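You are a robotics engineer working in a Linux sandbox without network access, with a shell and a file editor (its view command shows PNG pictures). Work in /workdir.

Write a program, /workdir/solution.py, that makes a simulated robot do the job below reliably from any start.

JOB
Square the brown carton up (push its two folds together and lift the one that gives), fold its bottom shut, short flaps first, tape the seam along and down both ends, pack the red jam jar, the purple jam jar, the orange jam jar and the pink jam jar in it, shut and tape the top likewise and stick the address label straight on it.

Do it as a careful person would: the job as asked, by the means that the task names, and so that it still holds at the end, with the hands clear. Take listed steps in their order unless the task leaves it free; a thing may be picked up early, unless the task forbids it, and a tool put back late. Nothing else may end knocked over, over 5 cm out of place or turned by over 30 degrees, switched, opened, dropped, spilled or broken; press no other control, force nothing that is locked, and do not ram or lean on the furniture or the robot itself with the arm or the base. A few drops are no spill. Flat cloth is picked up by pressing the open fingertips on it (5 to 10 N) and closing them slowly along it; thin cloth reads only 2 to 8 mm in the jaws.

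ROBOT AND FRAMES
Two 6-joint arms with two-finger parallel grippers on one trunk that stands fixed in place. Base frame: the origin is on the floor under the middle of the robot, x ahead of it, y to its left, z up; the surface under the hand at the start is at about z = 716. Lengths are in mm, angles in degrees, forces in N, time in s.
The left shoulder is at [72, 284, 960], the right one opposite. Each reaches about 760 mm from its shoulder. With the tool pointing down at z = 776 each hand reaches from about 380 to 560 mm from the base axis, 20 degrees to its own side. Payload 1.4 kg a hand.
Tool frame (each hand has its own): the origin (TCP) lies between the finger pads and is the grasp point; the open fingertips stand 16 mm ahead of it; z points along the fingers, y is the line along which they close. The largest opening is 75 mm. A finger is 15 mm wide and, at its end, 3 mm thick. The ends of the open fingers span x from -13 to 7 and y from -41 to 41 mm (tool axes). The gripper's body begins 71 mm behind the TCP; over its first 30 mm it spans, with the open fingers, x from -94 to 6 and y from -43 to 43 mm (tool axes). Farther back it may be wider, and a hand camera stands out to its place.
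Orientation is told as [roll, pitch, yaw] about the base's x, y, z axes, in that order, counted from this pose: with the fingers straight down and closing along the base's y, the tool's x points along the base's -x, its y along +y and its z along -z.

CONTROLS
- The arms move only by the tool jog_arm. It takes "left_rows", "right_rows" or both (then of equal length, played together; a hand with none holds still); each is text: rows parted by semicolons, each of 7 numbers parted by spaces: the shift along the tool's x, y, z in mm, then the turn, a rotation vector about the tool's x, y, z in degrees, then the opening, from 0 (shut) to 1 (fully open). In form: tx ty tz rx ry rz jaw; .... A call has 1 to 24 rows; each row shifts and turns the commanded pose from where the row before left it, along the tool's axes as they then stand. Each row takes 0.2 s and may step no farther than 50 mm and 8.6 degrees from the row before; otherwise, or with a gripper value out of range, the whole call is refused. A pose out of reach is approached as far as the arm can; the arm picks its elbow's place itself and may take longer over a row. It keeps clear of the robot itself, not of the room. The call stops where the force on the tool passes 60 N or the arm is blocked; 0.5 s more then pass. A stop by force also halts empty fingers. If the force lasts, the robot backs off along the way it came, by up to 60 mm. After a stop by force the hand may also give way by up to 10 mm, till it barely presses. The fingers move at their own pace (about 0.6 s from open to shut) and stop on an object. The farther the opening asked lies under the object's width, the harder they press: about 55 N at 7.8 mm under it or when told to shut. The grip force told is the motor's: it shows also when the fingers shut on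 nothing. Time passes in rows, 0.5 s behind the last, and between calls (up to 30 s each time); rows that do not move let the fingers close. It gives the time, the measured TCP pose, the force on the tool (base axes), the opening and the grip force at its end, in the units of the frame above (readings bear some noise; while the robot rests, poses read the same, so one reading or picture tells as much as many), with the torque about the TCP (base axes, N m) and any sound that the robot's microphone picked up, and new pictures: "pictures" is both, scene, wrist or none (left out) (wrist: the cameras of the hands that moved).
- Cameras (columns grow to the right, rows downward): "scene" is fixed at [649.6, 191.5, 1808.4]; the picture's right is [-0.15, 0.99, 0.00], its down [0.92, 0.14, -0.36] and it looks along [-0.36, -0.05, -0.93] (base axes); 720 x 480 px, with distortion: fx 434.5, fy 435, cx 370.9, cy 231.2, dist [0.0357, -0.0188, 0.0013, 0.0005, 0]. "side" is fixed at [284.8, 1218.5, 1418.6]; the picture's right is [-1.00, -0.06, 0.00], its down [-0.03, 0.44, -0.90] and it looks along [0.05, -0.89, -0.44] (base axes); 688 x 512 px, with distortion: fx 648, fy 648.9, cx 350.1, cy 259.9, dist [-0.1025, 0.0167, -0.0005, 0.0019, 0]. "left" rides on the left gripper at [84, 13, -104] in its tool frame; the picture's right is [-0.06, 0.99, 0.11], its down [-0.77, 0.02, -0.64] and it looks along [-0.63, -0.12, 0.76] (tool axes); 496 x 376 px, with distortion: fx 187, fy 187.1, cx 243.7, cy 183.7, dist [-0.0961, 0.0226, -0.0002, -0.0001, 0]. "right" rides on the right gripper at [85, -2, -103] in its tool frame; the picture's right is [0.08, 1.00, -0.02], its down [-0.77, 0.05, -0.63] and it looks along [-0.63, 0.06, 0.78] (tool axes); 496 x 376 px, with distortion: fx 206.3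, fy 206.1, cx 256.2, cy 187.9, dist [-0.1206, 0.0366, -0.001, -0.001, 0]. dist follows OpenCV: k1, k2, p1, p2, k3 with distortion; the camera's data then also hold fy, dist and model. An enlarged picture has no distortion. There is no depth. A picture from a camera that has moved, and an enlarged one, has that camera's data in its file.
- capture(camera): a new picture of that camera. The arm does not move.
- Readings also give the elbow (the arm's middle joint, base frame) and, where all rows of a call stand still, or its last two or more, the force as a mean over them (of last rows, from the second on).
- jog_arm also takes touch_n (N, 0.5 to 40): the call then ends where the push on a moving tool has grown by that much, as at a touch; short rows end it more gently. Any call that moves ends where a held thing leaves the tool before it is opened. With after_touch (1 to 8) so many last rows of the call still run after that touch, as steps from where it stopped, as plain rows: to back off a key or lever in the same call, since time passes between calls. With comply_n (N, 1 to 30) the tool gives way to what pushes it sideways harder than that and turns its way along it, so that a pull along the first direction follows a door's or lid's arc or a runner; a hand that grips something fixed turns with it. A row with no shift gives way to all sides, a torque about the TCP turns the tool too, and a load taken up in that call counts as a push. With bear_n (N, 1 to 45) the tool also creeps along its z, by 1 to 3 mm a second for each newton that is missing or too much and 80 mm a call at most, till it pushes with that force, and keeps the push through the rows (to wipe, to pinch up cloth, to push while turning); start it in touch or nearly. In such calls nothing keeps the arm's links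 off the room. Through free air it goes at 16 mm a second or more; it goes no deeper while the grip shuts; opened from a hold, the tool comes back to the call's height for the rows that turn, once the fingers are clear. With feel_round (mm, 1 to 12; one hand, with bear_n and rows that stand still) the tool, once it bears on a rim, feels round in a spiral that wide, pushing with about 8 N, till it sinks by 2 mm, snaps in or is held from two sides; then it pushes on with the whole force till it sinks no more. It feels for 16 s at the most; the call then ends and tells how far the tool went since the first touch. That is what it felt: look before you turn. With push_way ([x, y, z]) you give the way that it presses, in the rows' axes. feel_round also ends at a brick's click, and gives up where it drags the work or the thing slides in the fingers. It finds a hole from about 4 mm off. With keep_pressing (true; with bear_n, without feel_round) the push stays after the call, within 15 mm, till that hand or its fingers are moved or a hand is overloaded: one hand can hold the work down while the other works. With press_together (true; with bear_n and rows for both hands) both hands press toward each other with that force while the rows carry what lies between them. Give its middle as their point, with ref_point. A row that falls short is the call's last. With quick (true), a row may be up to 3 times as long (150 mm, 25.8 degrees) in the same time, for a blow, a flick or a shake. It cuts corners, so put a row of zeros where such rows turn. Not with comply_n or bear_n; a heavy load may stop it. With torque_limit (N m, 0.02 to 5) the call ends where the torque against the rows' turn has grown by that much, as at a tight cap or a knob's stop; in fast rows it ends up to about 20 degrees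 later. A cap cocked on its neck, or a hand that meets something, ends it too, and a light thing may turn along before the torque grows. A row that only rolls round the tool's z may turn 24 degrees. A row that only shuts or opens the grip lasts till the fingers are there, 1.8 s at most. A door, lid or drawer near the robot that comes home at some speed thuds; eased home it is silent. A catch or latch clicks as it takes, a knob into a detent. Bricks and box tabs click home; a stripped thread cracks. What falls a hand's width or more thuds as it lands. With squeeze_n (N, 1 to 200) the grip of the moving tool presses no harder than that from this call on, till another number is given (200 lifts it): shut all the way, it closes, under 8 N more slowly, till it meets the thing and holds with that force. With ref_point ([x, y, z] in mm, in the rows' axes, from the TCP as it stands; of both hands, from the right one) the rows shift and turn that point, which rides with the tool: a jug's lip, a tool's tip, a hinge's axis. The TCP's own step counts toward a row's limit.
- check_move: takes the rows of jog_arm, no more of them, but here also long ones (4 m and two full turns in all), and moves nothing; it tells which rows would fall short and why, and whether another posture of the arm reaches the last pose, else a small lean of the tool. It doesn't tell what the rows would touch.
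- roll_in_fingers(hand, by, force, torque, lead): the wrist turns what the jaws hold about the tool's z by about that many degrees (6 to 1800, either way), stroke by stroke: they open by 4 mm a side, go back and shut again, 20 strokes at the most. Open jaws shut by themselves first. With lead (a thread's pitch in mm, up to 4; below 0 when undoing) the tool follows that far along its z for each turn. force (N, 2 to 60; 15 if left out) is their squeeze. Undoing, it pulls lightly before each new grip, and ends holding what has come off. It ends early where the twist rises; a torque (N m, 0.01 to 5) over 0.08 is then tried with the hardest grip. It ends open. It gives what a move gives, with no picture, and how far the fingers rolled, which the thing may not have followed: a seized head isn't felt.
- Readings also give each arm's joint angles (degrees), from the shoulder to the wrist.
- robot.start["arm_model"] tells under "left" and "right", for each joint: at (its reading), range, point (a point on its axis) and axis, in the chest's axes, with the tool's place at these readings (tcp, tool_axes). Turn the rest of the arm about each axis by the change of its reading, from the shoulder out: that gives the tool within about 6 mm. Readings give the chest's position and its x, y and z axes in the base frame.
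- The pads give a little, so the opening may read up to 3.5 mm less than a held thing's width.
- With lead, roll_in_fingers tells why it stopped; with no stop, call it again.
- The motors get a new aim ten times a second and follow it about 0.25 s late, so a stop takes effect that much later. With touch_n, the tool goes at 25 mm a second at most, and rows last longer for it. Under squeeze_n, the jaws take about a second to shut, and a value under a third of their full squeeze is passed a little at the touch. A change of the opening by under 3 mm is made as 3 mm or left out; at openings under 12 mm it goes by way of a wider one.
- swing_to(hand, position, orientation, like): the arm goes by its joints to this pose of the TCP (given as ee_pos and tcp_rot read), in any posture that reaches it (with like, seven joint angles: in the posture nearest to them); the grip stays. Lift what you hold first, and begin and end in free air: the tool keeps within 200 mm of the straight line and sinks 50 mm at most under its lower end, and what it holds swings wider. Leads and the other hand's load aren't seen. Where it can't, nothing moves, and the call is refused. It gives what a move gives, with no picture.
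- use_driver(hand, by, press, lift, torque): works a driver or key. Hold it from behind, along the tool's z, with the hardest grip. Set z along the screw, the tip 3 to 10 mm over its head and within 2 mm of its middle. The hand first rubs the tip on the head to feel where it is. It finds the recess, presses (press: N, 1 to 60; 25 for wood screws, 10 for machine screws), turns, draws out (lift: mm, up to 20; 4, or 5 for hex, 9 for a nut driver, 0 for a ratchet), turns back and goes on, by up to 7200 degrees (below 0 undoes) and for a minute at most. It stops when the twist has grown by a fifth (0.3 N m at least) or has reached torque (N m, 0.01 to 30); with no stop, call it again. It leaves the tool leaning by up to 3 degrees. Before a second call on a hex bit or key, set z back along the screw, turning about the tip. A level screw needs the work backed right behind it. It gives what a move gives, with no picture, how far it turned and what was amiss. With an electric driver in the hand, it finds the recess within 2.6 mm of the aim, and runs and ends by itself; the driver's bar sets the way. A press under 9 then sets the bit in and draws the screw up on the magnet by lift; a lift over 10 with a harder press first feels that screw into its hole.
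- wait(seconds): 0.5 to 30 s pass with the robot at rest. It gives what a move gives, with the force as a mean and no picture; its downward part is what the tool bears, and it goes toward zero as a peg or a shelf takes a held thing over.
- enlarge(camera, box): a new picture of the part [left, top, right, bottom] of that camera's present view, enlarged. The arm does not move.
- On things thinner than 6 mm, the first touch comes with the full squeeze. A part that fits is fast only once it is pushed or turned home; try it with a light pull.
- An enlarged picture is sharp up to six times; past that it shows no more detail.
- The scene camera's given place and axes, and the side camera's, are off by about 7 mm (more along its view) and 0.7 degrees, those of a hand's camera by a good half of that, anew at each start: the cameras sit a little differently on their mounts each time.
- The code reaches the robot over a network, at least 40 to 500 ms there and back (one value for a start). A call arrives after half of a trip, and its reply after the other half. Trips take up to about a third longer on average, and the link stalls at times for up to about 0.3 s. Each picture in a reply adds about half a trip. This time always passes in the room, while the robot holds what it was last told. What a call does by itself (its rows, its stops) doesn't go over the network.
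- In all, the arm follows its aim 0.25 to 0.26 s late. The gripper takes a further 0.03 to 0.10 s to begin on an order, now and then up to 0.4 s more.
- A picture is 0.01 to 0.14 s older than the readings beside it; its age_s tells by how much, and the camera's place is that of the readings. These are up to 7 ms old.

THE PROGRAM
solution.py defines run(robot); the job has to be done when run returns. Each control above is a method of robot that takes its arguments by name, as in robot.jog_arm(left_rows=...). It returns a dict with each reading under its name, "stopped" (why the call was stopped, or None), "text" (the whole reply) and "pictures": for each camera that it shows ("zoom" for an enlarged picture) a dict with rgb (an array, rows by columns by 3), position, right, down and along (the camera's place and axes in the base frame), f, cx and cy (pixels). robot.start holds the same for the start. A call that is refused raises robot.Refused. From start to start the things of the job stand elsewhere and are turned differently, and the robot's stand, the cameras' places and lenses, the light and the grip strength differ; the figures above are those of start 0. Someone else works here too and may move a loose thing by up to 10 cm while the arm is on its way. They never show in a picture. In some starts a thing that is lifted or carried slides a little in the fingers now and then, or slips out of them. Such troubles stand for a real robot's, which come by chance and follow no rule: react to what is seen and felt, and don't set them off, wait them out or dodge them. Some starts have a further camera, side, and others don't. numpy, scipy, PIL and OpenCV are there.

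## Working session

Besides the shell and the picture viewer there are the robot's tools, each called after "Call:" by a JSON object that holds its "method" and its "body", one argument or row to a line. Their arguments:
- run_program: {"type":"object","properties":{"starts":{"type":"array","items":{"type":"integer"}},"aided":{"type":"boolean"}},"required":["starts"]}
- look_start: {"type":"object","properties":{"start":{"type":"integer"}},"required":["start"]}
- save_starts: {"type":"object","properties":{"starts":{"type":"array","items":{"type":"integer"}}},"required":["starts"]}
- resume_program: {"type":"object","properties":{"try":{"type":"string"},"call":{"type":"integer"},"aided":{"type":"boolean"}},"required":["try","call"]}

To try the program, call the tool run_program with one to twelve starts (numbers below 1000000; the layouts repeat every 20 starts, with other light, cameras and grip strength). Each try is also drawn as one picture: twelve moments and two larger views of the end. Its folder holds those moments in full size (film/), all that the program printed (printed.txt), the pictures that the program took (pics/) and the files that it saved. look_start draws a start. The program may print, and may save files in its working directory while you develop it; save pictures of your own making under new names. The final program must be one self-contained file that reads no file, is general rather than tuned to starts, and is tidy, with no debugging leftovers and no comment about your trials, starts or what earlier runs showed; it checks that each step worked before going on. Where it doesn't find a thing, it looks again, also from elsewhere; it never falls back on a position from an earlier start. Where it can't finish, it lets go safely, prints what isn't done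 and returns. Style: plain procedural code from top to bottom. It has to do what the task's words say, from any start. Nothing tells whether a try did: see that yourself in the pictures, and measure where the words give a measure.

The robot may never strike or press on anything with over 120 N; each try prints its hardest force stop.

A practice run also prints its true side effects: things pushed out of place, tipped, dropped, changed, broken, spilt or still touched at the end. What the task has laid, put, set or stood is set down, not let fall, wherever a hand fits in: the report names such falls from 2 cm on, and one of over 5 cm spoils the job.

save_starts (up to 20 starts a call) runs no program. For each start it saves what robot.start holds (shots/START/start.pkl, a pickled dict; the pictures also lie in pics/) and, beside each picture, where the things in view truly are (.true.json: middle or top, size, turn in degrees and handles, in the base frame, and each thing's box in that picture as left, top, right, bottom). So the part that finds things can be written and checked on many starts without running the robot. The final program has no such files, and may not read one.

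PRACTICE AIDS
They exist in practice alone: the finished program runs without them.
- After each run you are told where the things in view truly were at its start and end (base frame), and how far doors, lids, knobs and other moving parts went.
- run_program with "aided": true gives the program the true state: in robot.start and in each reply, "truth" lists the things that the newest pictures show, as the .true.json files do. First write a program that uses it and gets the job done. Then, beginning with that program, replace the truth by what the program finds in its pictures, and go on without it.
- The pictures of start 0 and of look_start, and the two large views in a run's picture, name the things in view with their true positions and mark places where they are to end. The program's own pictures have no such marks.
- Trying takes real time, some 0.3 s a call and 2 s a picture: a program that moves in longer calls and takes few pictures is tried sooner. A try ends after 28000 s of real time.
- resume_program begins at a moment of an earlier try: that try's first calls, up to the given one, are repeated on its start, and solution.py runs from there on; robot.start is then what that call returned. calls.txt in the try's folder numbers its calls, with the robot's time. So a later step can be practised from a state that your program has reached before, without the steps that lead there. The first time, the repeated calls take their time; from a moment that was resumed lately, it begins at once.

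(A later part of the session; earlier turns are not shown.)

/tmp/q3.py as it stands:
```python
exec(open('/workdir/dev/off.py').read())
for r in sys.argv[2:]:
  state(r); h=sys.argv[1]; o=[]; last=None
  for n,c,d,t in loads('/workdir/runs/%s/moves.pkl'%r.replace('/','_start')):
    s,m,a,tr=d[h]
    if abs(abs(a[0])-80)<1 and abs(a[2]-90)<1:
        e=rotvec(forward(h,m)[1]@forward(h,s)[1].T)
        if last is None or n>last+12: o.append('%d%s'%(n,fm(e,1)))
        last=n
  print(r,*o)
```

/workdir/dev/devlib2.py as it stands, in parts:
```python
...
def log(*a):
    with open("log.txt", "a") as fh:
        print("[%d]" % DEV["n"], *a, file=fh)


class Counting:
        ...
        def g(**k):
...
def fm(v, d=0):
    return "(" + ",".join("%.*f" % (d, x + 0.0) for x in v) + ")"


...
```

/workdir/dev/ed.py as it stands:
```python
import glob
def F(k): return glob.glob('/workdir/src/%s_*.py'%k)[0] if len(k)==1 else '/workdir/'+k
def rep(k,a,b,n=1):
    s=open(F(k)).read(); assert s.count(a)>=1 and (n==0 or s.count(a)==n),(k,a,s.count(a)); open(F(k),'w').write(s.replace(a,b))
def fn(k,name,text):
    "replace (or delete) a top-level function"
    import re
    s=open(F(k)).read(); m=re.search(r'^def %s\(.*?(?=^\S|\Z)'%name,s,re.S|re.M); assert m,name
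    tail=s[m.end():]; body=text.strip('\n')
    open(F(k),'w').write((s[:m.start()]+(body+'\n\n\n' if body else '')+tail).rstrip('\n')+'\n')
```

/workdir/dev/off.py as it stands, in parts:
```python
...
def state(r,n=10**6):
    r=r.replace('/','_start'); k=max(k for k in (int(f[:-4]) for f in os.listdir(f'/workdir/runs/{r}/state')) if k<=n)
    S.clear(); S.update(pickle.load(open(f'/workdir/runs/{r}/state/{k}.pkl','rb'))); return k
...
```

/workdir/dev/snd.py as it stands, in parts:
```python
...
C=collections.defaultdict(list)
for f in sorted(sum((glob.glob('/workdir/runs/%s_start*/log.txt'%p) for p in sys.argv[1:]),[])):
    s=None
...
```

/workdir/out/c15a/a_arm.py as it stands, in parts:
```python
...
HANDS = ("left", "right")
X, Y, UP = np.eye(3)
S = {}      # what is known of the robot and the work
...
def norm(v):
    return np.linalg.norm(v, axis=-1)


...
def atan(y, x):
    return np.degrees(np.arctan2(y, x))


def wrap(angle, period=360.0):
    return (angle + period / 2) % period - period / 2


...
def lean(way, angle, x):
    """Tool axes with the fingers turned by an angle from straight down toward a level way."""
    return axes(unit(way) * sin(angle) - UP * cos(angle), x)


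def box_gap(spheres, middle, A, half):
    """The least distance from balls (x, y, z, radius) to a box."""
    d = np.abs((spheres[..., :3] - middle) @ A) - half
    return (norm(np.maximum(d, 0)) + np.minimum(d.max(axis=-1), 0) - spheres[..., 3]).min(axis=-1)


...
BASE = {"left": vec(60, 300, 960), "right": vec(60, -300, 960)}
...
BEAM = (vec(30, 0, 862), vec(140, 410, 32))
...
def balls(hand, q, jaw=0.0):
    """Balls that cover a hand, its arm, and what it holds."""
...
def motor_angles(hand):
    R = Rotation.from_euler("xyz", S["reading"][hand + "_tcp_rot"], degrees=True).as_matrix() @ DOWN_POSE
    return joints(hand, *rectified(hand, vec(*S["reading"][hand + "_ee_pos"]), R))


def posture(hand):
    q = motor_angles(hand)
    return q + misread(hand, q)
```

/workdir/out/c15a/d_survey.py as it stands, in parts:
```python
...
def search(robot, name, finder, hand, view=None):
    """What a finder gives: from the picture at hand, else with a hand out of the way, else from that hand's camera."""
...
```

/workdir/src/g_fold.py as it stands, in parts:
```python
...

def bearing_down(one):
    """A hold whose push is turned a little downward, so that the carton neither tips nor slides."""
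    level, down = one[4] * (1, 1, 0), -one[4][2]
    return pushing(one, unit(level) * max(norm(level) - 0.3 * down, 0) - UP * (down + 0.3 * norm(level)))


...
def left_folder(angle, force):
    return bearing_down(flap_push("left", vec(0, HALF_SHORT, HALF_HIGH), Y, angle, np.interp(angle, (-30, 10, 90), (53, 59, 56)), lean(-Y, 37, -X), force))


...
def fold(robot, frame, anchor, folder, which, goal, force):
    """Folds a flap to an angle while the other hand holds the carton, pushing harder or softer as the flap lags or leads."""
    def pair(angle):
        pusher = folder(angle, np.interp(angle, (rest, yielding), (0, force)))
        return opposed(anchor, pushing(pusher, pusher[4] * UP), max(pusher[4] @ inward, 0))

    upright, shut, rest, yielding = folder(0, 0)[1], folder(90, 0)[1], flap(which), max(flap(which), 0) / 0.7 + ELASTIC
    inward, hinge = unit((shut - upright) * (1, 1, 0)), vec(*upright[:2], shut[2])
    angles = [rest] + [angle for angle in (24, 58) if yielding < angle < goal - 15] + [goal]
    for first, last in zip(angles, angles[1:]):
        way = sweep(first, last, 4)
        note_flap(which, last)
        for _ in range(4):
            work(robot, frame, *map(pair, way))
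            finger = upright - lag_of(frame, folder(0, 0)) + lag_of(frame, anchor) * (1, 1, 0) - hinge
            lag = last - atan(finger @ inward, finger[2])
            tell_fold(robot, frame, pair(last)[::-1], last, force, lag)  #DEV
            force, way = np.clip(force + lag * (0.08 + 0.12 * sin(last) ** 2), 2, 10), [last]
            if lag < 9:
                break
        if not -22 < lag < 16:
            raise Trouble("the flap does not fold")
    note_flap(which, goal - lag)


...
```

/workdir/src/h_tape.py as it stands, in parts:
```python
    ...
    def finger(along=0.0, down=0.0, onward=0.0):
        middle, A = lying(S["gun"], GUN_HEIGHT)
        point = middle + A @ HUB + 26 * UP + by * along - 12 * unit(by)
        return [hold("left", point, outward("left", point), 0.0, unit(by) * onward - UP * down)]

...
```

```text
truly, at the end (base frame, mm): brown carton middle [381.0, 26.0, 776.0], turned 33.0 degrees; jam jar middle [442.0, 18.0, 766.0], turned 23.0 degrees; brown carton inside top [423.0, -38.0, 734.0], turned 33.0 degrees; jam jar middle [482.0, -44.0, 766.0], turned 136.0 degrees; jam jar middle [366.0, -33.0, 766.0], turned -91.0 degrees; jam jar middle [407.0, -94.0, 766.0], turned 106.0 degrees; address label middle [417.0, 453.0, 802.0], turned -76.0 degrees; brown carton back top flap middle [448.0, -78.0, 848.0], turned to 52.0 degrees (shut 90.0, open 0.0); brown carton front top flap middle [397.0, 1.0, 848.0], turned to 52.1 degrees (shut 90.0, open 0.0); brown carton right top flap middle [476.0, -4.0, 822.0], turned to 87.2 degrees (shut 90.0, open 0.0); red tape gun middle [279.0, 385.0, 755.0], turned -60.0 degrees; brown carton left top flap middle [369.0, -73.0, 823.0], turned to 87.2 degrees (shut 90.0, open 0.0);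 brown carton back wall middle [464.0, -103.0, 776.0], turned to 89.9 degrees (shut 90.0, open 0.0); brown carton right wall middle [508.0, 17.0, 776.0], turned to 90.1 degrees (shut 90.0, open 0.0); brown carton left wall middle [337.0, -94.0, 776.0], turned to 90.1 degrees (shut 90.0, open 0.0); brown carton right bottom flap middle [476.0, -4.0, 732.0], turned to 89.7 degrees (shut 90.0, open 0.0)
truly, parts that move: soap bar drawer slides from 0 (shut) to 270 (open) mm: 0 at the start, 0 to 0 on the way, 0 at the end; brown carton left bottom flap turns from 90 (shut) to 0 (open) degrees: 0 at the start, 0 to 103.9 on the way, 89.7 at the end; brown carton front bottom flap turns from 90 (shut) to 0 (open) degrees: 0 at the start, -0.1 to 90.3 on the way, 90 at the end; brown carton left wall turns from 90 (shut) to 0 (open) degrees: 2 at the start, 2 to 135 on the way, 90.1 at the end; moth block drawer slides from 0 (shut) to 270 (open) mm: 0 at the start, 0 to 0 on the way, 0 at the end; brown carton right bottom flap turns from 90 (shut) to 0 (open) degrees: -0 at the start, -2.9 to 102.1 on the way, 89.7 at the end; brown carton back bottom flap turns from 90 (shut) to 0 (open) degrees: 0 at the start, -79.1 to 90.3 on the way, 90 at the end; brown carton back wall turns from 90 (shut) to 0 (open) degrees: 178 at the start, 45 to 178 on the way, 89.9 at the end
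Could not shut and tape the top: row 1 (row 1: the arm would meet the robot's body; short by 24.0 mm and 2.0 degrees).
Could not shut and tape the top: row 1 (row 1: the arm would meet the robot's body; short by 22.0 mm and 2.0 degrees).
Could not shut and tape the top: row 1 (row 1: the arm would meet the robot's body; short by 25.0 mm and 3.0 degrees).
Could not shut and tape the top: row 1 (row 1: the arm would meet the robot's body; short by 26.0 mm and 3.0 degrees).
Not done: shut and tape the top, put the tape gun back, stick the label on.

start 49: the program ran to its end; ended at 1224 s after 619 calls; force stops 0; side effects: none; picture: runs/091_start49/film.png
truly, at the start (base frame, mm): jam jar middle [501.0, -255.0, 749.0], turned 113.0 degrees; brown carton inside top [389.0, 76.0, 789.0], turned -81.0 degrees; jam jar middle [495.0, -349.0, 749.0], turned -33.0 degrees; jam jar middle [587.0, -347.0, 749.0], turned -159.0 degrees; jam jar middle [579.0, -269.0, 749.0], turned -139.0 degrees; address label middle [482.0, 434.0, 785.0], turned -71.0 degrees; brown carton left bottom flap middle [345.0, 94.0, 718.0], turned to 0.0 degrees (shut 90.0, open 0.0); brown carton front bottom flap middle [346.0, 69.0, 712.0], turned to 0.0 degrees (shut 90.0, open 0.0); brown carton left wall middle [427.0, 107.0, 718.0], turned to 2.0 degrees (shut 90.0, open 0.0); hand towel middle [373.0, -804.0, 871.0], its own corners [[241.0, -1042.0, 871.0], [538.0, -1014.0, 871.0], [501.0, -574.0, 871.0], [203.0, -602.0, 871.0]], 100% lying open; soap bar drawer middle [398.0, -738.0, 766.0], slid to 0.0 (shut 0.0, open 270.0); brown carton back bottom flap middle [369.0, -79.0, 721.0], turned to 0.0 degrees (shut 90.0, open 0.0); brown carton left top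 flap middle [508.0, 120.0, 718.0], turned to 0.0 degrees (shut 90.0, open 0.0); brown carton back wall middle [454.0, -66.0, 721.0], turned to 178.0 degrees (shut 90.0, open 0.0); brown carton front top flap middle [516.0, 96.0, 712.0], turned to 0.0 degrees (shut 90.0, open 0.0); brown carton right bottom flap middle [377.0, -104.0, 715.0], turned to -0.0 degrees (shut 90.0, open 0.0)
truly, at the end (base frame, mm): brown carton middle [385.0, 59.0, 760.0], turned 28.0 degrees; jam jar middle [443.0, 46.0, 751.0], turned 50.0 degrees; brown carton inside top [420.0, -9.0, 718.0], turned 28.0 degrees; jam jar middle [476.0, -19.0, 751.0], turned 85.0 degrees; jam jar middle [362.0, 3.0, 751.0], turned -101.0 degrees; jam jar middle [394.0, -60.0, 751.0], turned 86.0 degrees; address label middle [408.0, 11.0, 810.0], turned 117.0 degrees; hand towel middle [373.0, -804.0, 871.0], its own corners [[241.0, -1042.0, 871.0], [538.0, -1014.0, 871.0], [501.0, -574.0, 871.0], [203.0, -602.0, 871.0]], 100% lying open; soap bar drawer middle [398.0, -738.0, 766.0], slid to 0.0 (shut 0.0, open 270.0)
truly, parts that move: brown carton left bottom flap turns from 90 (shut) to 0 (open) degrees: 0 at the start, -1 to 100.6 on the way, 89.7 at the end; brown carton front bottom flap turns from 90 (shut) to 0 (open) degrees: 0 at the start, -0.1 to 90.3 on the way, 90 at the end; brown carton left wall turns from 90 (shut) to 0 (open) degrees: 2 at the start, 2 to 102.4 on the way, 90.2 at the end; soap bar drawer slides from 0 (shut) to 270 (open) mm: 0 at the start, 0 to 0 on the way, 0 at the end; brown carton back bottom flap turns from 90 (shut) to 0 (open) degrees: 0 at the start, -70 to 90.3 on the way, 90 at the end; brown carton left top flap turns from 90 (shut) to 0 (open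) degrees: 0 at the start, -2.2 to 100.8 on the way, 89.8 at the end; brown carton back wall turns from 90 (shut) to 0 (open) degrees: 178 at the start, 45 to 178 on the way, 89.8 at the end; brown carton front top flap turns from 90 (shut) to 0 (open) degrees: 0 at the start, 0 to 90.3 on the way, 90.2 at the end
The carton is packed, taped and labelled.

start 52: the program ran to its end; ended at 1205 s after 646 calls; force stops 0; side effects: none; picture: runs/091_start52/film.png
truly, at the start (base frame, mm): brown carton middle [437.0, -86.0, 714.0], turned -87.0 degrees; jam jar middle [433.0, -513.0, 749.0], turned -130.0 degrees; brown carton inside top [395.0, -88.0, 791.0], turned -87.0 degrees; jam jar middle [431.0, -449.0, 749.0], turned 111.0 degrees; jam jar middle [372.0, -431.0, 749.0], turned -137.0 degrees; jam jar middle [351.0, -510.0, 749.0], turned 84.0 degrees; address label middle [445.0, 341.0, 787.0], turned -98.0 degrees; label feeder middle [471.0, 337.0, 750.0], turned -98.0 degrees; jar tray middle [390.0, -479.0, 718.0], turned -93.0 degrees; brown carton back bottom flap middle [358.0, -240.0, 723.0], turned to 0.0 degrees (shut 90.0, open 0.0); red tape gun middle [473.0, 167.0, 741.0], turned -3.0 degrees; brown carton back wall middle [445.0, -236.0, 723.0], turned to 178.0 degrees (shut 90.0, open 0.0); brown carton back top flap middle [531.0, -231.0, 723.0], turned to 0.0 degrees (shut 90.0, open 0.0); brown carton front bottom flap middle [350.0, -91.0, 714.0], turned to 0.0 degrees (shut 90.0, open 0.0); brown carton left bottom flap middle [353.0, -65.0, 721.0], turned to 0.0 degrees (shut 90.0, open 0.0); brown carton left wall middle [435.0, -61.0, 721.0], turned to 2.0 degrees (shut 90.0, open 0.0)
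truly, at the end (base frame, mm): brown carton middle [474.0, -109.0, 762.0], turned -148.0 degrees; jam jar middle [452.0, 11.0, 751.0], turned 120.0 degrees; brown carton inside top [433.0, -44.0, 720.0], turned -148.0 degrees; jam jar middle [492.0, -53.0, 751.0], turned -127.0 degrees; jam jar middle [376.0, -36.0, 751.0], turned 141.0 degrees; jam jar middle [416.0, -100.0, 751.0], turned -154.0 degrees; address label middle [445.0, 341.0, 787.0], turned -98.0 degrees; brown carton back top flap middle [398.0, 19.0, 848.0], turned to 6.8 degrees (shut 90.0, open 0.0); brown carton front top flap middle [458.0, -84.0, 835.0], turned to 50.4 degrees (shut 90.0, open 0.0); brown carton right top flap middle [381.0, -78.0, 808.0], turned to 88.0 degrees (shut 90.0, open 0.0); brown carton left top flap middle [488.0, -9.0, 809.0], turned to 85.9 degrees (shut 90.0, open 0.0); brown carton back wall middle [395.0, 23.0, 762.0], turned to 88.8 degrees (shut 90.0, open 0.0); brown carton right wall middle [348.0, -97.0, 762.0], turned to 91.2 degrees (shut 90.0, open 0.0); brown carton left wall middle [521.0, 11.0, 762.0], turned to 91.2 degrees (shut 90.0, open 0.0); brown carton back bottom flap middle [415.0, -10.0, 714.0], turned to 90.0 degrees (shut 90.0, open 0.0); brown carton front bottom flap middle [454.0, -77.0, 714.0], turned to 90.0 degrees (shut 90.0, open 0.0)
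truly, parts that move: brown carton back bottom flap turns from 90 (shut) to 0 (open) degrees: 0 at the start, -74.6 to 90.3 on the way, 90 at the end; brown carton back wall turns from 90 (shut) to 0 (open) degrees: 178 at the start, 45 to 178 on the way, 88.8 at the end; brown carton back top flap turns from 90 (shut) to 0 (open) degrees: 0 at the start, -1.7 to 15.5 on the way, 6.8 at the end; brown carton front bottom flap turns from 90 (shut) to 0 (open) degrees: 0 at the start, -0.1 to 90.3 on the way, 90 at the end; brown carton left bottom flap turns from 90 (shut) to 0 (open) degrees: 0 at the start, -3 to 100.5 on the way, 89.7 at the end; brown carton left wall turns from 90 (shut) to 0 (open) degrees: 2 at the start, 2 to 135 on the way, 91.2 at the end; soap bar drawer slides from 0 (shut) to 270 (open) mm: 0 at the start, 0 to 0 on the way, 0 at the end; brown carton left top flap turns from 90 (shut) to 0 (open) degrees: 0 at the start, -1.5 to 101.2 on the way, 85.9 at the end
Could not pack the red jam jar: stopped in row 9 (right hand): the held thing left the tool; the commanded pose is now the measured one.
Could not shut and tape the top: the flap does not fold.
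Could not shut and tape the top: the flap does not fold.
Could not shut and tape the top: the flap does not fold.
Could not shut and tape the top: the flap does not fold.
Not done: shut and tape the top, put the tape gun back, stick the label on.

start 58: the program ran to its end; ended at 908 s after 434 calls; force stops 0; side effects: none; picture: runs/091_start58/film.png
truly, at the start (base frame, mm): brown carton middle [428.0, 98.0, 715.0], turned -111.0 degrees; jam jar middle [416.0, -338.0, 752.0], turned -123.0 degrees; brown carton inside top [389.0, 114.0, 792.0], turned -111.0 degrees; jam jar middle [388.0, -271.0, 752.0], turned -77.0 degrees; jam jar middle [461.0, -255.0, 752.0], turned -79.0 degrees; jam jar middle [513.0, -317.0, 752.0], turned -17.0 degrees; address label middle [495.0, 429.0, 789.0], turned -59.0 degrees; brown carton front bottom flap middle [347.0, 130.0, 715.0], turned to 0.0 degrees (shut 90.0, open 0.0); brown carton back bottom flap middle [293.0, -10.0, 724.0], turned to 0.0 degrees (shut 90.0, open 0.0); brown carton left bottom flap middle [360.0, 152.0, 722.0], turned to 0.0 degrees (shut 90.0, open 0.0); brown carton right bottom flap middle [288.0, -35.0, 718.0], turned to -0.0 degrees (shut 90.0, open 0.0); brown carton back wall middle [374.0, -41.0, 724.0], turned to 178.0 degrees (shut 90.0, open 0.0); brown carton left wall middle [437.0, 122.0, 722.0], turned to 2.0 degrees (shut 90.0, open 0.0); brown carton right wall middle [364.0, -65.0, 718.0], turned to 2.0 degrees (shut 90.0, open 0.0); brown carton left top flap middle [514.0, 92.0, 722.0], turned to 0.0 degrees (shut 90.0, open 0.0); brown carton front top flap middle [508.0, 67.0, 715.0], turned to 0.0 degrees (shut 90.0, open 0.0)
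truly, at the end (base frame, mm): brown carton middle [406.0, 174.0, 837.0], turned 137.0 degrees; jam jar middle [416.0, -338.0, 752.0], turned -123.0 degrees; brown carton inside top [353.0, 119.0, 879.0], turned 137.0 degrees; jam jar middle [388.0, -271.0, 752.0], turned -77.0 degrees; jam jar middle [461.0, -255.0, 752.0], turned -79.0 degrees; jam jar middle [513.0, -317.0, 752.0], turned -17.0 degrees; address label middle [495.0, 429.0, 789.0], turned -59.0 degrees; brown carton back bottom flap middle [319.0, 84.0, 911.0], turned to 47.7 degrees (shut 90.0, open 0.0); brown carton right bottom flap middle [306.0, 163.0, 884.0], turned to 87.1 degrees (shut 90.0, open 0.0); brown carton front bottom flap middle [407.0, 175.0, 924.0], turned to -1.5 degrees (shut 90.0, open 0.0); brown carton left bottom flap middle [399.0, 75.0, 884.0], turned to 86.4 degrees (shut 90.0, open 0.0); brown carton right wall middle [279.0, 189.0, 837.0], turned to 89.5 degrees (shut 90.0, open 0.0); brown carton back wall middle [300.0, 63.0, 837.0], turned to 90.5 degrees (shut 90.0, open 0.0); brown carton left wall middle [427.0, 49.0, 837.0], turned to 89.5 degrees (shut 90.0, open 0.0); brown carton right top flap middle [280.0, 188.0, 755.0], turned to 1.3 degrees (shut 90.0, open 0.0); brown carton back top flap middle [300.0, 64.0, 751.0], turned to 1.3 degrees (shut 90.0, open 0.0)
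truly, parts that move: brown carton front bottom flap turns from 90 (shut) to 0 (open) degrees: 0 at the start, -6.5 to 90.3 on the way, -1.5 at the end; brown carton back bottom flap turns from 90 (shut) to 0 (open) degrees: 0 at the start, -78.7 to 90.3 on the way, 47.7 at the end; brown carton left bottom flap turns from 90 (shut) to 0 (open) degrees: 0 at the start, 0 to 101.9 on the way, 86.4 at the end; brown carton right bottom flap turns from 90 (shut) to 0 (open) degrees: -0 at the start, -5.1 to 101 on the way, 87.1 at the end; brown carton back wall turns from 90 (shut) to 0 (open) degrees: 178 at the start, 45 to 178 on the way, 90.5 at the end; brown carton left wall turns from 90 (shut) to 0 (open) degrees: 2 at the start, 2 to 92.5 on the way, 89.5 at the end; brown carton right wall turns from 90 (shut) to 0 (open) degrees: 2 at the start, 2 to 135 on the way, 89.5 at the end; brown carton left top flap turns from 90 (shut) to 0 (open) degrees: 0 at the start, 0 to 0 on the way, 0 at the end
Could not shut and tape the bottom: the tape did not run from end to end.
Could not shut and tape the bottom: the carton was not found.
Could not shut and tape the bottom: the carton was not found.
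Could not shut and tape the bottom: the carton was not found.
Not done: shut and tape the bottom, turn the carton over, set the carton straight, pack the red jam jar, pack the purple jam jar, pack the orange jam jar, pack the pink jam jar, shut and tape the top, put the tape gun back, stick the label on.
```

```bash
cd /workdir && for s in 41 46 52 54; do n=1; [ $s = 52 ] && n=2; dev/f 091 $s $n 12 0 | cut -c1-125; echo; done; grep -h renew runs/091_start{47,49}/log.txt | sed 's/  */ /g; s/renew //' | tr '\n' ' ' | cut -c1-1800
```

```text
[486] @ short (397,21,773) y32 sk91 (1,94,1,96) L(434,-37,95) F(-1,0,-6) g75 R(340,-126,193) F(-1,-1,2) g41
[488] see 2 (396,18,772) y33 t91 r0 sk91 (-2,90,4,90) (0.91)
[495] @ bent (397,21,773) y32 sk91 (1,95,19,96) L(434,-37,95) F(-1,0,-6) g74 R(365,-146,163) F(-7,-1,4) g38
[501] fold 66 F6.8 lag 0 (1,102,66,102) at (2,2,3) r(-2,-33,73) l(2,8,39) F(1,2,-7) F(0,0,-4)
[505] @ out (397,21,773) y32 sk91 (1,90,90,90) L(371,55,210) F(0,1,1) g0 R(451,-73,102) F(0,2,-13) g0
[505] flat (1,2,-2)
[507] see 2 (399,21,772) y33 t89 r0 sk91 (0,90,90,90) (0.81)
[512] fold 24 F6.5 lag 6 (16,90,90,90) at (-2,1,0) l(2,67,90) r(-3,-27,53) F(0,-6,-3) F(2,6,-15)
[514] fold 58 F7.1 lag 229 (6,90,90,90) at (-2,1,0) l(-5,78,50) r(-3,-29,53) F(-1,-10,-9) F(2,3,-15)
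[516] fold 58 F10.0 lag 227 (6,90,90,90) at (-2,1,0) l(-5,79,49) r(-3,-29,53) F(-1,-10,-12) F(2,4,-15)
[518] fold 58 F10.0 lag 227 (6,90,90,90) at (-2,1,0) l(-5,79,49) r(-3,-29,53) F(-1,-10,-12) F(2,4,-15)
[520] fold 58 F10.0 lag 227 (6,90,90,90) at (-2,1,0) l(-5,79,49) r(-3,-29,53) F(-1,-10,-12) F(2,4,-15)
[520] TROUBLE the flap does not fold fold_flaps:1771 fold:1677

[472] @ short (397,24,774) y31 sk91 (-9,93,-8,94) L(435,-30,97) F(-1,0,-6) g75 R(340,-117,196) F(0,0,1) g41
[474] see 2 (398,25,774) y31 sk91 (-8,87,-9,90) (0.95)
[482] @ bent (397,24,774) y31 sk91 (-9,93,19,94) L(435,-30,97) F(-1,0,-6) g74 R(362,-138,167) F(-2,-1,1) g38
[488] fold 66 F6.8 lag -2 (-9,100,67,98) at (-1,-1,0) r(0,-29,73) l(6,11,41) F(1,2,-7) F(0,0,-4)
[492] @ out (397,24,774) y31 sk91 (-9,90,90,90) L(369,69,211) F(0,0,0) g0 R(448,-69,102) F(0,2,-12) g0
[492] flat (4,3,0)
[494] see 2 (398,25,774) y31 t89 r0 sk91 (-7,90,90,90) (0.93)
[499] fold 24 F6.5 lag 6 (16,90,90,90) at (-2,-1,-1) l(1,68,91) r(-4,-26,53) F(0,-5,-3) F(1,6,-14)
[501] fold 58 F7.1 lag 230 (2,90,90,90) at (-2,-1,-1) l(-6,79,49) r(-3,-28,53) F(-1,-9,-8) F(1,3,-14)
[503] fold 58 F10.0 lag 231 (2,90,90,90) at (-2,-1,-1) l(-6,80,48) r(-3,-28,53) F(-1,-9,-10) F(1,4,-14)
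[505] fold 58 F10.0 lag 231 (2,90,90,90) at (-2,-1,-1) l(-6,80,48) r(-3,-28,53) F(-1,-9,-10) F(1,4,-14)
[507] fold 58 F10.0 lag 231 (2,90,90,90) at (-2,-1,-1) l(-6,80,48) r(-3,-28,53) F(-1,-9,-10) F(1,4,-14)
[507] TROUBLE the flap does not fold fold_flaps:1771 fold:1677

[498] off -10
[500] see 1 (392,23,761) y30 sk91 (-1,89,3,90) (0.99)
[500] off -6
[502] @ short (391,25,762) y30 sk91 (1,95,1,96) L(431,-35,95) F(-1,0,-6) g75 R(330,-118,193) F(-1,-1,2) g41
[504] see 2 (392,25,761) y30 sk91 (1,89,2,90) (0.98)
[511] @ bent (391,25,762) y30 sk91 (1,95,19,96) L(431,-35,95) F(-1,-1,-6) g75 R(352,-137,167) F(1,0,-1) g38
[517] fold 66 F6.8 lag 1 (1,99,62,98) at (0,1,1) r(0,-33,76) l(8,6,42) F(1,3,-8) F(-1,0,-5)
[521] @ out (391,25,762) y30 sk91 (1,90,90,90) L(370,59,214) F(0,0,1) g0 R(443,-68,103) F(0,2,-12) g0
[521] flat (0,2,-2)
[523] see 2 (392,26,761) y30 t88 r0 sk91 (2,90,90,90) (0.91)
[528] fold 24 F6.5 lag 7 (14,90,90,90) at (-2,0,-1) l(0,68,92) r(-1,-27,54) F(0,-6,-3) F(1,6,-14)
[530] fold 58 F7.2 lag -120 (4,90,90,90) at (-2,0,-2) l(-7,78,50) r(0,-28,54) F(-1,-9,-8) F(1,3,-14)
[530] TROUBLE the flap does not fold fold_flaps:1771 fold:1677

[481] @ short (415,32,765) y34 sk92 (-13,92,-7,94) L(454,-21,97) F(-1,-1,-6) g75 R(363,-113,197) F(0,0,1) g42
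[483] see 2 (416,31,765) y33 t89 r0 sk91 (-14,90,-7,90) (0.85)
[490] @ bent (415,32,765) y34 sk92 (-13,92,19,94) L(454,-21,97) F(-1,-1,-6) g75 R(387,-135,167) F(-5,-2,3) g38
[496] fold 66 F6.8 lag 1 (-13,100,64,98) at (0,1,-1) r(-1,-32,76) l(6,11,41) F(1,2,-7) F(-1,0,-4)
[500] @ out (415,32,765) y34 sk92 (-13,90,90,90) L(384,77,210) F(0,1,1) g0 R(471,-60,105) F(0,2,-12) g0
[500] flat (2,3,-1)
[502] see 2 (416,33,765) y34 t89 r0 sk91 (-13,90,90,90) (0.86)
[507] fold 24 F6.5 lag 6 (18,90,90,90) at (-2,0,-1) l(2,65,93) r(-4,-29,55) F(0,-5,-3) F(2,7,-15)
[509] fold 58 F7.1 lag 219 (3,90,90,90) at (-2,0,-1) l(-4,78,49) r(-3,-30,55) F(-1,-9,-8) F(2,4,-15)
[511] fold 58 F10.0 lag 219 (3,90,90,90) at (-2,0,-1) l(-4,79,48) r(-3,-30,55) F(-1,-9,-10) F(1,4,-15)
[513] fold 58 F10.0 lag 219 (3,90,90,90) at (-2,0,-1) l(-4,79,48) r(-3,-30,55) F(-1,-9,-10) F(1,4,-15)
[515] fold 58 F10.0 lag 219 (3,90,90,90) at (-2,0,-1) l(-4,79,48) r(-3,-30,55) F(-1,-9,-10) F(1,4,-15)
[515] TROUBLE the flap does not fold fold_flaps:1771 fold:1677

[58] l 17 (0.1,-1.3,-1.0) (0.1,-0.1,-0.1) [59] r 17 (0.1,1.1,0.3) (0.0,0.0,0.0) [88] l 16 (-0.8,1.1,-1.9) (-0.3,-0.2,-0.5) [111] r 19 (1.5,-0.8,0.7) (-0.1,0.0,0.0) [136] l 22 (1.0,0.1,-0.3) (-0.4,0.2,-0.4) [153] r 16 (-0.2,-0.1,0.4) (-0.1,-0.3,-0.0) [197] r 21 (0.5,0.0,0.8) (-0.1,-0.1,0.0) [208] l 28 (-0.2,0.1,-0.4) (0.0,0.0,0.0) [258] l 29 (-0.3,-0.8,0.2) (0.0,0.0,0.0) [266] r 16 (-2.4,-0.8,-1.2) (0.2,-0.2,0.4) [303] l 16 (-0.0,0.2,0.0) (0.0,-0.1,-0.1) [304] r 16 (2.1,-1.0,2.4) (0.0,0.0,0.0) [334] r 16 (-1.2,0.2,0.3) (0.0,0.0,0.0) [363] r 17 (-0.2,1.2,0.9) (-0.0,-0.0,-0.1) [397] r 18 (-3.8,-0.5,2.9) (-0.2,-0.4,0.2) [431] r 16 (0.0,0.0,0.0) (0.6,1.1,-0.3) [466] r 18 (-3.2,-0.1,-3.8) (0.0,0.0,0.0) [477] l 28 (0.4,-0.6,1.4) (0.0,0.0,0.0) [526] l 28 (-2.5,-2.8,-1.1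) (0.0,0.0,0.0) [534] r 16 (-4.6,0.1,-2.3) (0.1,0.0,-0.1) [555] l 17 (-2.1,-1.3,1.4) (0.0,-0.1,0.0) [591] l 16 (0.2,-4.5,-4.5) (-0.0,-0.0,-0.1) [58] l 17 (0.4,0.0,0.0) (-0.1,0.1,-0.0) [59] r 17 (1.0,-0.2,0.4) (0.1,0.0,0.0) [89] l 16 (0.1,-0.0,-0.1) (0.0,0.0,0.0) [109] r 17 (2.2,0.0,0.1) (-0.4,0.5,0.0) [136] r 16 (-1.0,-1.0,-1.2) (-0.0,-0.2,-0.1) [145] l 16 (0.2,0.7,0.2) (-0.0,0.0,0.1) [186] r 21 (0.8,0.4,-1.7) (0.0,0.0,0.0) [206] l 25 (-0.0,0.9,-0.4) (-0.0,0.1,0.0) [256] l 29 (-0.9,0.3,-1.7) (0.0,0.0,0.0) [264] r 24 (-1.5,-0.6,0.7) (-0.1,-0.3,-0.1) [300] r 16 (1.1,3.3,0.6) (0.0,0.0,0.0) [303] l 16 (-0.0,-0.0,0.0) (0.3,-0.2,0.1) [332] r 16 (0.5,0.5,-0.2) (0.0,0.0,0.0) [360] r 16 (-1.3,-0.0,0.2) (-0.1,0.1,-0.0) [395] r 19 (0.9,1.0,0.6) (0.3,-0.1,0.0) [426] r 16 (1.2,0.5,0.6) (-0.1,-0.1,0.1) [439] l 17 (0.8,0.4,-0.1) (-0.0,0.0,0.0) [472] r 20 (0.0,0.5,-1.6) (0.0,-0.1,-0.0) [491] l 19 (-0.1,0.0,-0.0) (0.0,0.0,0.0) [541] l 29 (-0.6,-0.3,-0.9) (0.0,0.0,0.0) [549] r 23 (-0.3,-1.5,-0.8) (-0.2,-0.3,-0.0) [570] l 17 (-0.4,
```

```bash
cd /workdir && cat > dev/fs.py <<'E'
# fold statistics: fs.py run which(left|right|far|near)
import glob,re,sys,math
w=sys.argv[2]; k=('left','far','right','near').index(w)
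for f in sorted(glob.glob('/workdir/runs/%s_start*/log.txt'%sys.argv[1])):
    o=[]; last=0
    for l in open(f):
        m=re.search(r'\[(\d+)\] +fold (\d+) F([\d.]+) lag (-?\d+) \(([-0-9,]*)\) at \(([-0-9,]*)\).*? ([lr])\(([-0-9,]*)\)',l)
        if not m: continue
        x,y,z=map(float,m.group(8).split(',')); g=int(m.group(2)); o2=re.findall(r' [lr]\(([-0-9,]*)\)',l)[1].split(',')
        kind=('far' if float(o2[0])<-40 else 'left') if m.group(7)=='l' else ('near' if float(o2[0])>50 else 'right')
        if kind!=w: continue
        d={'left':75-y,'right':y+75,'far':100-x,'near':x+100}[w]; n=int(m.group(1))
        o.append(('| ' if n>last+12 else '')+'%s:%s r%.0f'%(g,m.group(5).split(',')[k],math.hypot(d,z-45))+(' s'+m.group(6).split(',')[1] if w=='right' else '')); last=n
    print(f.split('/')[3][-2:],' '.join(o)[:int(sys.argv[3]) if len(sys.argv)>3 else 150])
E
python3 dev/fs.py 090 left; python3 dev/fs.py 091 left 100; python3 dev/fs.py 091 right; python3 dev/fs.py 091 far;  sed -i "s/e=rotvec(forward(h,m)\[1\]@forward(h,s)\[1\].T)/e=forward(h,m)[0]-forward(h,s)[0]/; s/fm(e,1))/fm(e))/" /tmp/q3.py; python3 /tmp/q3.py left 091/47 091/49; python3 /tmp/q3.py right 091/47 091/49
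```

```text
42 | 24:21 r48 24:25 r47 58:68 r43 88:90 r41 | 88:82 r55 | 24:16 r50 24:17 r50 58:59 r43 88:90 r40
43 | 24:26 r58 58:59 r53 88:89 r50 | 88:84 r46 | 88:83 r48 | 24:18 r54 24:18 r54 24:19 r54 24:20 r54 58:60 r43 88:90 r41
44 | 24:26 r53 58:59 r51 88:90 r47 | 24:20 r59 58:58 r51 88:90 r47
45 | 24:23 r52 24:24 r52 58:64 r48 88:90 r47 | 24:20 r51 24:20 r51 24:22 r50 58:60 r47 88:90 r45
51 
53 | 24:-35 r81 58:-35 r68 90:-35 r61
54 | 24:29 r60 24:32 r60 24:34 r59 58:67 r56 88:90 r53
55 | 24:27 r64 24:28 r64 58:57 r60 88:85 r57 | 24:21 r57 58:55 r42 88:90 r40
56 | 24:23 r57 58:58 r55 88:90 r50 | 88:85 r40 | 88:86 r41 | 88:84 r42
57 | 24:27 r54 58:62 r50 88:90 r47 | 88:90 r59 | 24:18 r58 24:18 r58 24:21 r58 24:26 r57 58:63 r52 88:90 r49 | 88:90 r51 | 88:90 r52 | 88:90 r53 88:90 r5
59 | 24:31 r55 24:33 r55 58:72 r51 88:90 r48 | 24:22 r55 24:23 r55 24:25 r55 24:25 r55 58:62 r50 88:90 r47
60 | 24:23 r55 58:58 r50 88:90 r47 | 88:90 r57 | 88:90 r59 | 24:22 r54 24:22 r54 24:22 r54 24:23 r54 58:63 r48 88:90 r44
41 | 24:23 r53 58:54 r50 88:87 r47 | 24:16 r46 58:6 r6 58:6 r6 58:6 r6 58:6 r6 | 24:18 r49 58:6 r6 | 24
46 | 24:23 r55 58:54 r51 88:86 r48 | 24:16 r47 58:2 r6 58:2 r6 58:2 r6 58:2 r6 | 24:16 r50 58:2 r6 58:2
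47 | 24:19 r55 58:46 r50 88:77 r47 | 24:14 r49 58:53 r45 88:90 r41
48 | 24:23 r59 58:61 r54 88:90 r51 | 24:21 r57 58:61 r44 88:90 r41 | 88:88 r47 | 88:88 r48 | 88:88 r47
49 | 24:22 r57 58:57 r52 88:90 r49 | 24:20 r59 58:54 r47 88:90 r44
51 | 24:22 r53 58:57 r49 88:90 r47 | 88:81 r54 | 88:80 r57 | 88:79 r57
52 | 24:22 r54 58:51 r50 88:85 r46 | 24:14 r48 58:4 r6 | 24:16 r52 58:6 r6 | 58:7 r6 | 58:7 r6
53 
54 | 24:23 r54 58:54 r51 88:88 r48 | 24:18 r49 58:3 r5 58:3 r5 58:3 r5 58:3 r5 | 24:17 r50 58:3 r6 58:3
57 | 24:22 r55 58:53 r51 88:88 r46 | 24:18 r54 58:18 r24 58:9 r11 | 58:15 r22 58:11 r14 88:8 r6 | 88:27
58 | 24:24 r59 58:60 r52 88:90 r49
60 | 24:22 r54 58:53 r49 88:90 r44 | 88:83 r42 | 88:81 r42 | 88:84 r44
41 | 66:61 r52 s5 | 66:66 r50 s2
46 | 66:65 r52 s3 | 66:67 r54 s-1
47 | 66:64 r57 s2 | 66:68 r56 s-0
48 | 66:62 r49 s6 | 66:67 r51 s3
49 | 66:58 r48 s9 | 66:69 r50 s3
51 | 66:62 r51 s5
52 | 66:62 r53 s3 | 66:62 r52 s1
53 
54 | 66:60 r52 s4 | 66:64 r53 s1
57 | 66:60 r53 s4 | 66:65 r53 s1
58 | 66:65 r49 s3
60 | 66:63 r52 s5
41 | 24:20 r59 58:60 r56 90:91 r53 | 24:22 r59 58:60 r56 90:93 r53
46 | 24:20 r62 58:54 r60 90:90 r55 | 24:20 r59 58:58 r55 90:89 r52
47 | 24:17 r60 58:56 r57 90:90 r53 | 24:19 r59 58:60 r56 90:91 r53
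48 | 24:27 r63 58:65 r59 90:92 r55 | 24:26 r59 58:57 r56 90:95 r53
49 | 24:27 r60 58:60 r57 90:90 r55 | 24:18 r61 58:58 r58 90:91 r55
51 | 24:17 r63 58:50 r57 90:92 r51
52 | 24:23 r59 58:60 r55 90:89 r51 | 24:19 r58 58:62 r54 90:91 r50
53 
54 | 24:18 r61 58:59 r56 90:90 r53 | 24:22 r63 58:58 r59 90:89 r55
57 | 24:21 r62 58:64 r58 90:92 r54 | 24:15 r62 58:60 r57 90:92 r53
58 | 24:24 r62 58:61 r59 90:91 r55
60 | 24:23 r60 58:58 r56 90:92 r53
091/47 2(-2,-1,-2) 57(1,2,1) 227(6,2,-2) 284(3,-2,-1) 326(2,1,-1) 362(-1,1,-3) 396(1,-0,-2) 496(2,0,-2) 540(1,1,-1) 559(-2,-1,-2) 590(0,5,4)
091/49 2(2,-0,-1) 57(1,1,-1) 122(1,1,-1) 226(0,0,-0) 282(-0,-1,-3) 325(0,-2,-1) 359(-1,-2,-3) 394(-1,-2,-3) 511(0,-1,1) 555(1,1,-4) 574(0,2,-1) 606(1,0,-2)
091/47 2(-2,-1,-1) 57(-0,-1,-1) 123(-2,1,-0) 292(-0,-0,-1) 326(-1,0,1) 362(1,-1,-3) 396(4,1,-4) 559(1,3,-2) 599(-1,1,0)
091/49 2(1,-0,-1) 57(-0,0,-2) 290(-2,1,-1) 325(-0,-1,-3) 359(2,0,-1) 394(-0,-2,-1) 574(1,1,-2) 615(-1,-2,-2)
```

```bash
cd /workdir && cat > /tmp/e.py <<'E'
exec(open('/workdir/dev/ed.py').read())
rep('g','def bearing_down(one):','def bearing_down(one, share=0.25):')
rep('g','0.3 * down, 0) - UP * (down + 0.3 * norm(level))','share * down, 0) - UP * (down + share * norm(level))')
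rep('g','lean(-Y, 37, -X), force))','lean(-Y, 37, -X), force), 0.1)')
rep('g','lag = last - atan(finger @ inward, finger[2])','lag = wrap(last - atan(finger @ inward, finger[2]))')
E
python3 /tmp/e.py; for s in 51 60 48 53; do grep -h "spot\|park" runs/091_start$s/log.txt | tr '\n' ' '; echo; dev/f 091 $s 1 11 0 | cut -c1-150; done
```

```text
[63] spot (390,-50,40) 22 [63] park (232,468,-52) 30 
[234] >> left(row 12: MEET; short by 4.0 mm and 0.0 degrees)
[234] !! ARMS 1 / 2 1
[235] >> left(row 1: MEET; short by 12.0 mm and 0.0 degrees)
[235] !! ARMS 2 / 3 -6
[236] >> left(row 1: MEET; short by 10.0 mm and 0.0 degrees)
[236] !! ARMS 1 / 2 -6
[237] >> left(row 1: MEET; short by 20.0 mm and 0.0 degrees)
[237] !! ARMS 2 / 3 -11
[238] >> left(row 1: MEET; short by 14.0 mm and 0.0 degrees)
[238] !! ARMS 1 / 2 -11
[239] >> left(row 1: MEET; short by 28.0 mm and 0.0 degrees)
[239] TROUBLE row 1 (row 1: MEET; short by 28.0 mm and 0.0 degrees) tape_seam:1907 tape_near_half:1869 home_in:1171 work:1148 move:378 play:263
[63] spot (410,10,36) 28 [63] park (488,356,72) 30 
[231] see 1 (350,68,841) y44 sk90 (90,90,90,90) (1.00)
[236] @ held (351,66,840) y44 sk89 (90,90,89,90) L(347,70,246) F(0,1,1) g0 R(419,36,175) F(0,1,-16) g0
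[237] see 1 (350,68,841) y44 sk90 (90,90,90,90) (0.98)
[244] gun (492.0,362.0,71.3) 0.91 0.91 0.13
[250] @ taken gun (488,364,782) y71 t0 in hand (0,1,2)
[254] !! ARMS 9 / 12 -1
[255] >> left(row 5: MEET; short by 6.0 mm and 0.0 degrees)
[255] !! ARMS 4 / 7 -1
[256] >> left(row 1: MEET; short by 13.0 mm and 0.0 degrees)
[256] !! ARMS 3 / 6 -1
[257] >> left(row 1: MEET; short by 21.0 mm and 0.0 degrees)
[257] TROUBLE row 1 (row 1: MEET; short by 21.0 mm and 0.0 degrees) tape_seam:1907 tape_near_half:1870 home_in:1160 work:1148 move:378 play:263
[63] spot (420,-40,32) 30 [63] park (280,388,-60) 30 
[497] see 2 (380,23,777) y33 t89 r0 sk90 (4,90,90,90) (0.96)
[502] fold 24 F6.5 lag 1 (21,90,90,90) at (1,2,-2) l(-3,60,100) r(-5,-28,54) F(0,-5,-4) F(1,5,-14)
[504] fold 58 F6.6 lag -5 (61,90,90,90) at (1,2,-2) l(-4,41,73) r(-4,-29,54) F(0,-4,-7) F(1,2,-14)
[506] fold 88 F5.7 lag -5 (90,90,90,90) at (1,2,-2) l(-4,35,53) r(-3,-30,54) F(-1,-6,-10) F(1,0,-14)
[509] see 1 (381,22,777) y33 sk90 (90,90,90,90) (1.00)
[514] @ held (381,26,776) y33 sk90 (90,90,89,90) L(379,24,173) F(0,1,1) g0 R(440,-20,103) F(0,2,-16) g0
[515] see 1 (380,21,776) y33 sk90 (90,90,90,90) (1.00)
[520] gun (276.0,381.7,-60.7) 0.77 0.96 0.24
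[522] >> left(row 5: the arm would meet the robot's body; short by 4.0 mm and 0.0 degrees)
[523] >> left(row 1: the arm would meet the robot's body; short by 14.0 mm and 1.0 degrees)
[524] >> left(row 1: the arm would meet the robot's body; short by 24.0 mm and 2.0 degrees)
[524] TROUBLE row 1 (row 1: the arm would meet the robot's body; short by 24.0 mm and 2.0 degrees) tape_seam:1905 take_gun:1830 work:1148 move:378 pla
[63] spot (400,30,40) 30 [63] park (200,500,-44) 30 
== 53
[0] ===== 0 find the things 0
[61] gun (348.3,285.0,-0.3) 0.88 0.94 0.11
[62] label (364.9,433.4,6.8) 0.88 1.00
[62] tray (0.90,400.00,-308.00,24.00,196.00)
[63] spot (400,30,40) 30
[63] park (200,500,-44) 30
[63] ===== 1 lay the tape gun ready 128
[68] gun (348.3,285.0,-0.3) 0.88 0.94 0.11
[73] @ taken gun (355,283,774) y0 t0 in hand (8,-1,0)
[79] >> stopped in row 1 (left hand): the arm was blocked (arm near the robot's body); the commanded pose is now the measured one
[79] TROUBLE stopped in row 1 (left hand): the arm was blocked (arm near the robot's body); the commanded pose is now the measured one ready_gun:2209 
```

```bash
cd /workdir && cat > /tmp/b.py <<'E'
exec(open('/workdir/dev/off.py').read())
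def tell(h,q,jaw):
    base=S['base']; S['base']={k:(BASE[k],np.eye(3)) for k in HANDS}
    b=balls(h,q,jaw); S['base']=base; g=box_gap(b[:,None],BEAM[0],np.eye(3),BEAM[1]); k=np.argsort(g)[:3]
    return ' '.join('b%d:%.0f%s'%(i,g[i],fm(b[i,:3])) for i in k)
for a in sys.argv[1:]:
    r,n=a.split('@'); state(r,int(n)); j=S['aim']['left'][6]
    print(a,'shift',fm(S['base']['left'][0]-BASE['left']),'off',fm(S['offsets']['left']),'jaw %.1f'%j,fm(motor_angles('left')),'\n  motor',tell('left',motor_angles('left'),j),'\n  sent',tell('left',S['sent']['left'],j),'\n  true',tell('left',posture('left'),j))
E
python3 /tmp/b.py 091/48@522 091/53@78 091/53@79; grep -h "^\[7[4-9]\]\|^\[52[1-3]\].*\(lean\|BEAM\)" runs/091_start53/log.txt | cut -c1-260;  grep -h "^\[52[1-3]\].*\(lean\|BEAM\)" runs/091_start48/log.txt; sed -n '74,84p' runs/091_start53/calls.txt | tr '\n' ' '; grep -c "robot's body" runs/0[789]*/log.txt | grep -v ":0"
```

```text
091/48@522 shift (-11,-3,2) off (-1,0,0,-3,-2,3) jaw 1.0 (48,17,139,33,98,-73) 
  motor b3:13(189,438,823) b2:13(206,412,830) b1:28(209,401,806) 
  sent b3:12(189,437,822) b2:13(206,410,830) b1:29(210,400,805) 
  true b2:16(208,420,825) b3:23(193,447,819) b9:33(219,425,853)
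091/53@78 shift (-15,5,0) off (-0,0,-1,-3,1,-1) jaw 0.8 (54,21,145,18,91,99) 
  motor b12:18(195,435,821) b7:35(172,450,789) b13:39(192,478,848) 
  sent b12:18(195,435,820) b7:36(172,450,788) b13:40(191,478,846) 
  true b12:31(205,444,820) b7:45(183,460,788) b13:50(199,486,849)
091/53@79 shift (-15,5,0) off (-0,0,-1,-3,1,-1) jaw 0.8 (54,21,145,18,91,99) 
  motor b12:18(195,435,821) b7:35(171,450,789) b13:40(191,478,848) 
  sent b12:18(195,435,821) b7:35(171,450,789) b13:40(191,478,848) 
  true b12:31(205,445,820) b7:45(183,461,788) b13:50(199,486,848)
[79]    >> stopped in row 1 (left hand): the arm was blocked (arm near the robot's body); the commanded pose is now the measured one
[79] TROUBLE stopped in row 1 (left hand): the arm was blocked (arm near the robot's body); the commanded pose is now the measured one ready_gun:2209 lay_gun:1848 work:1148 move:378 play:263
74 104.5 s jog_arm 75 107.9 s jog_arm 76 109.7 s jog_arm 77 110.5 s jog_arm 78 111.4 s jog_arm 79 112.2 s jog_arm 80 113.0 s jog_arm 81 116.8 s jog_arm 82 117.6 s jog_arm 83 121.0 s jog_arm 84 123.4 s jog_arm runs/087_start40/log.txt:2
runs/091_start48/log.txt:16
runs/091_start53/log.txt:19
```

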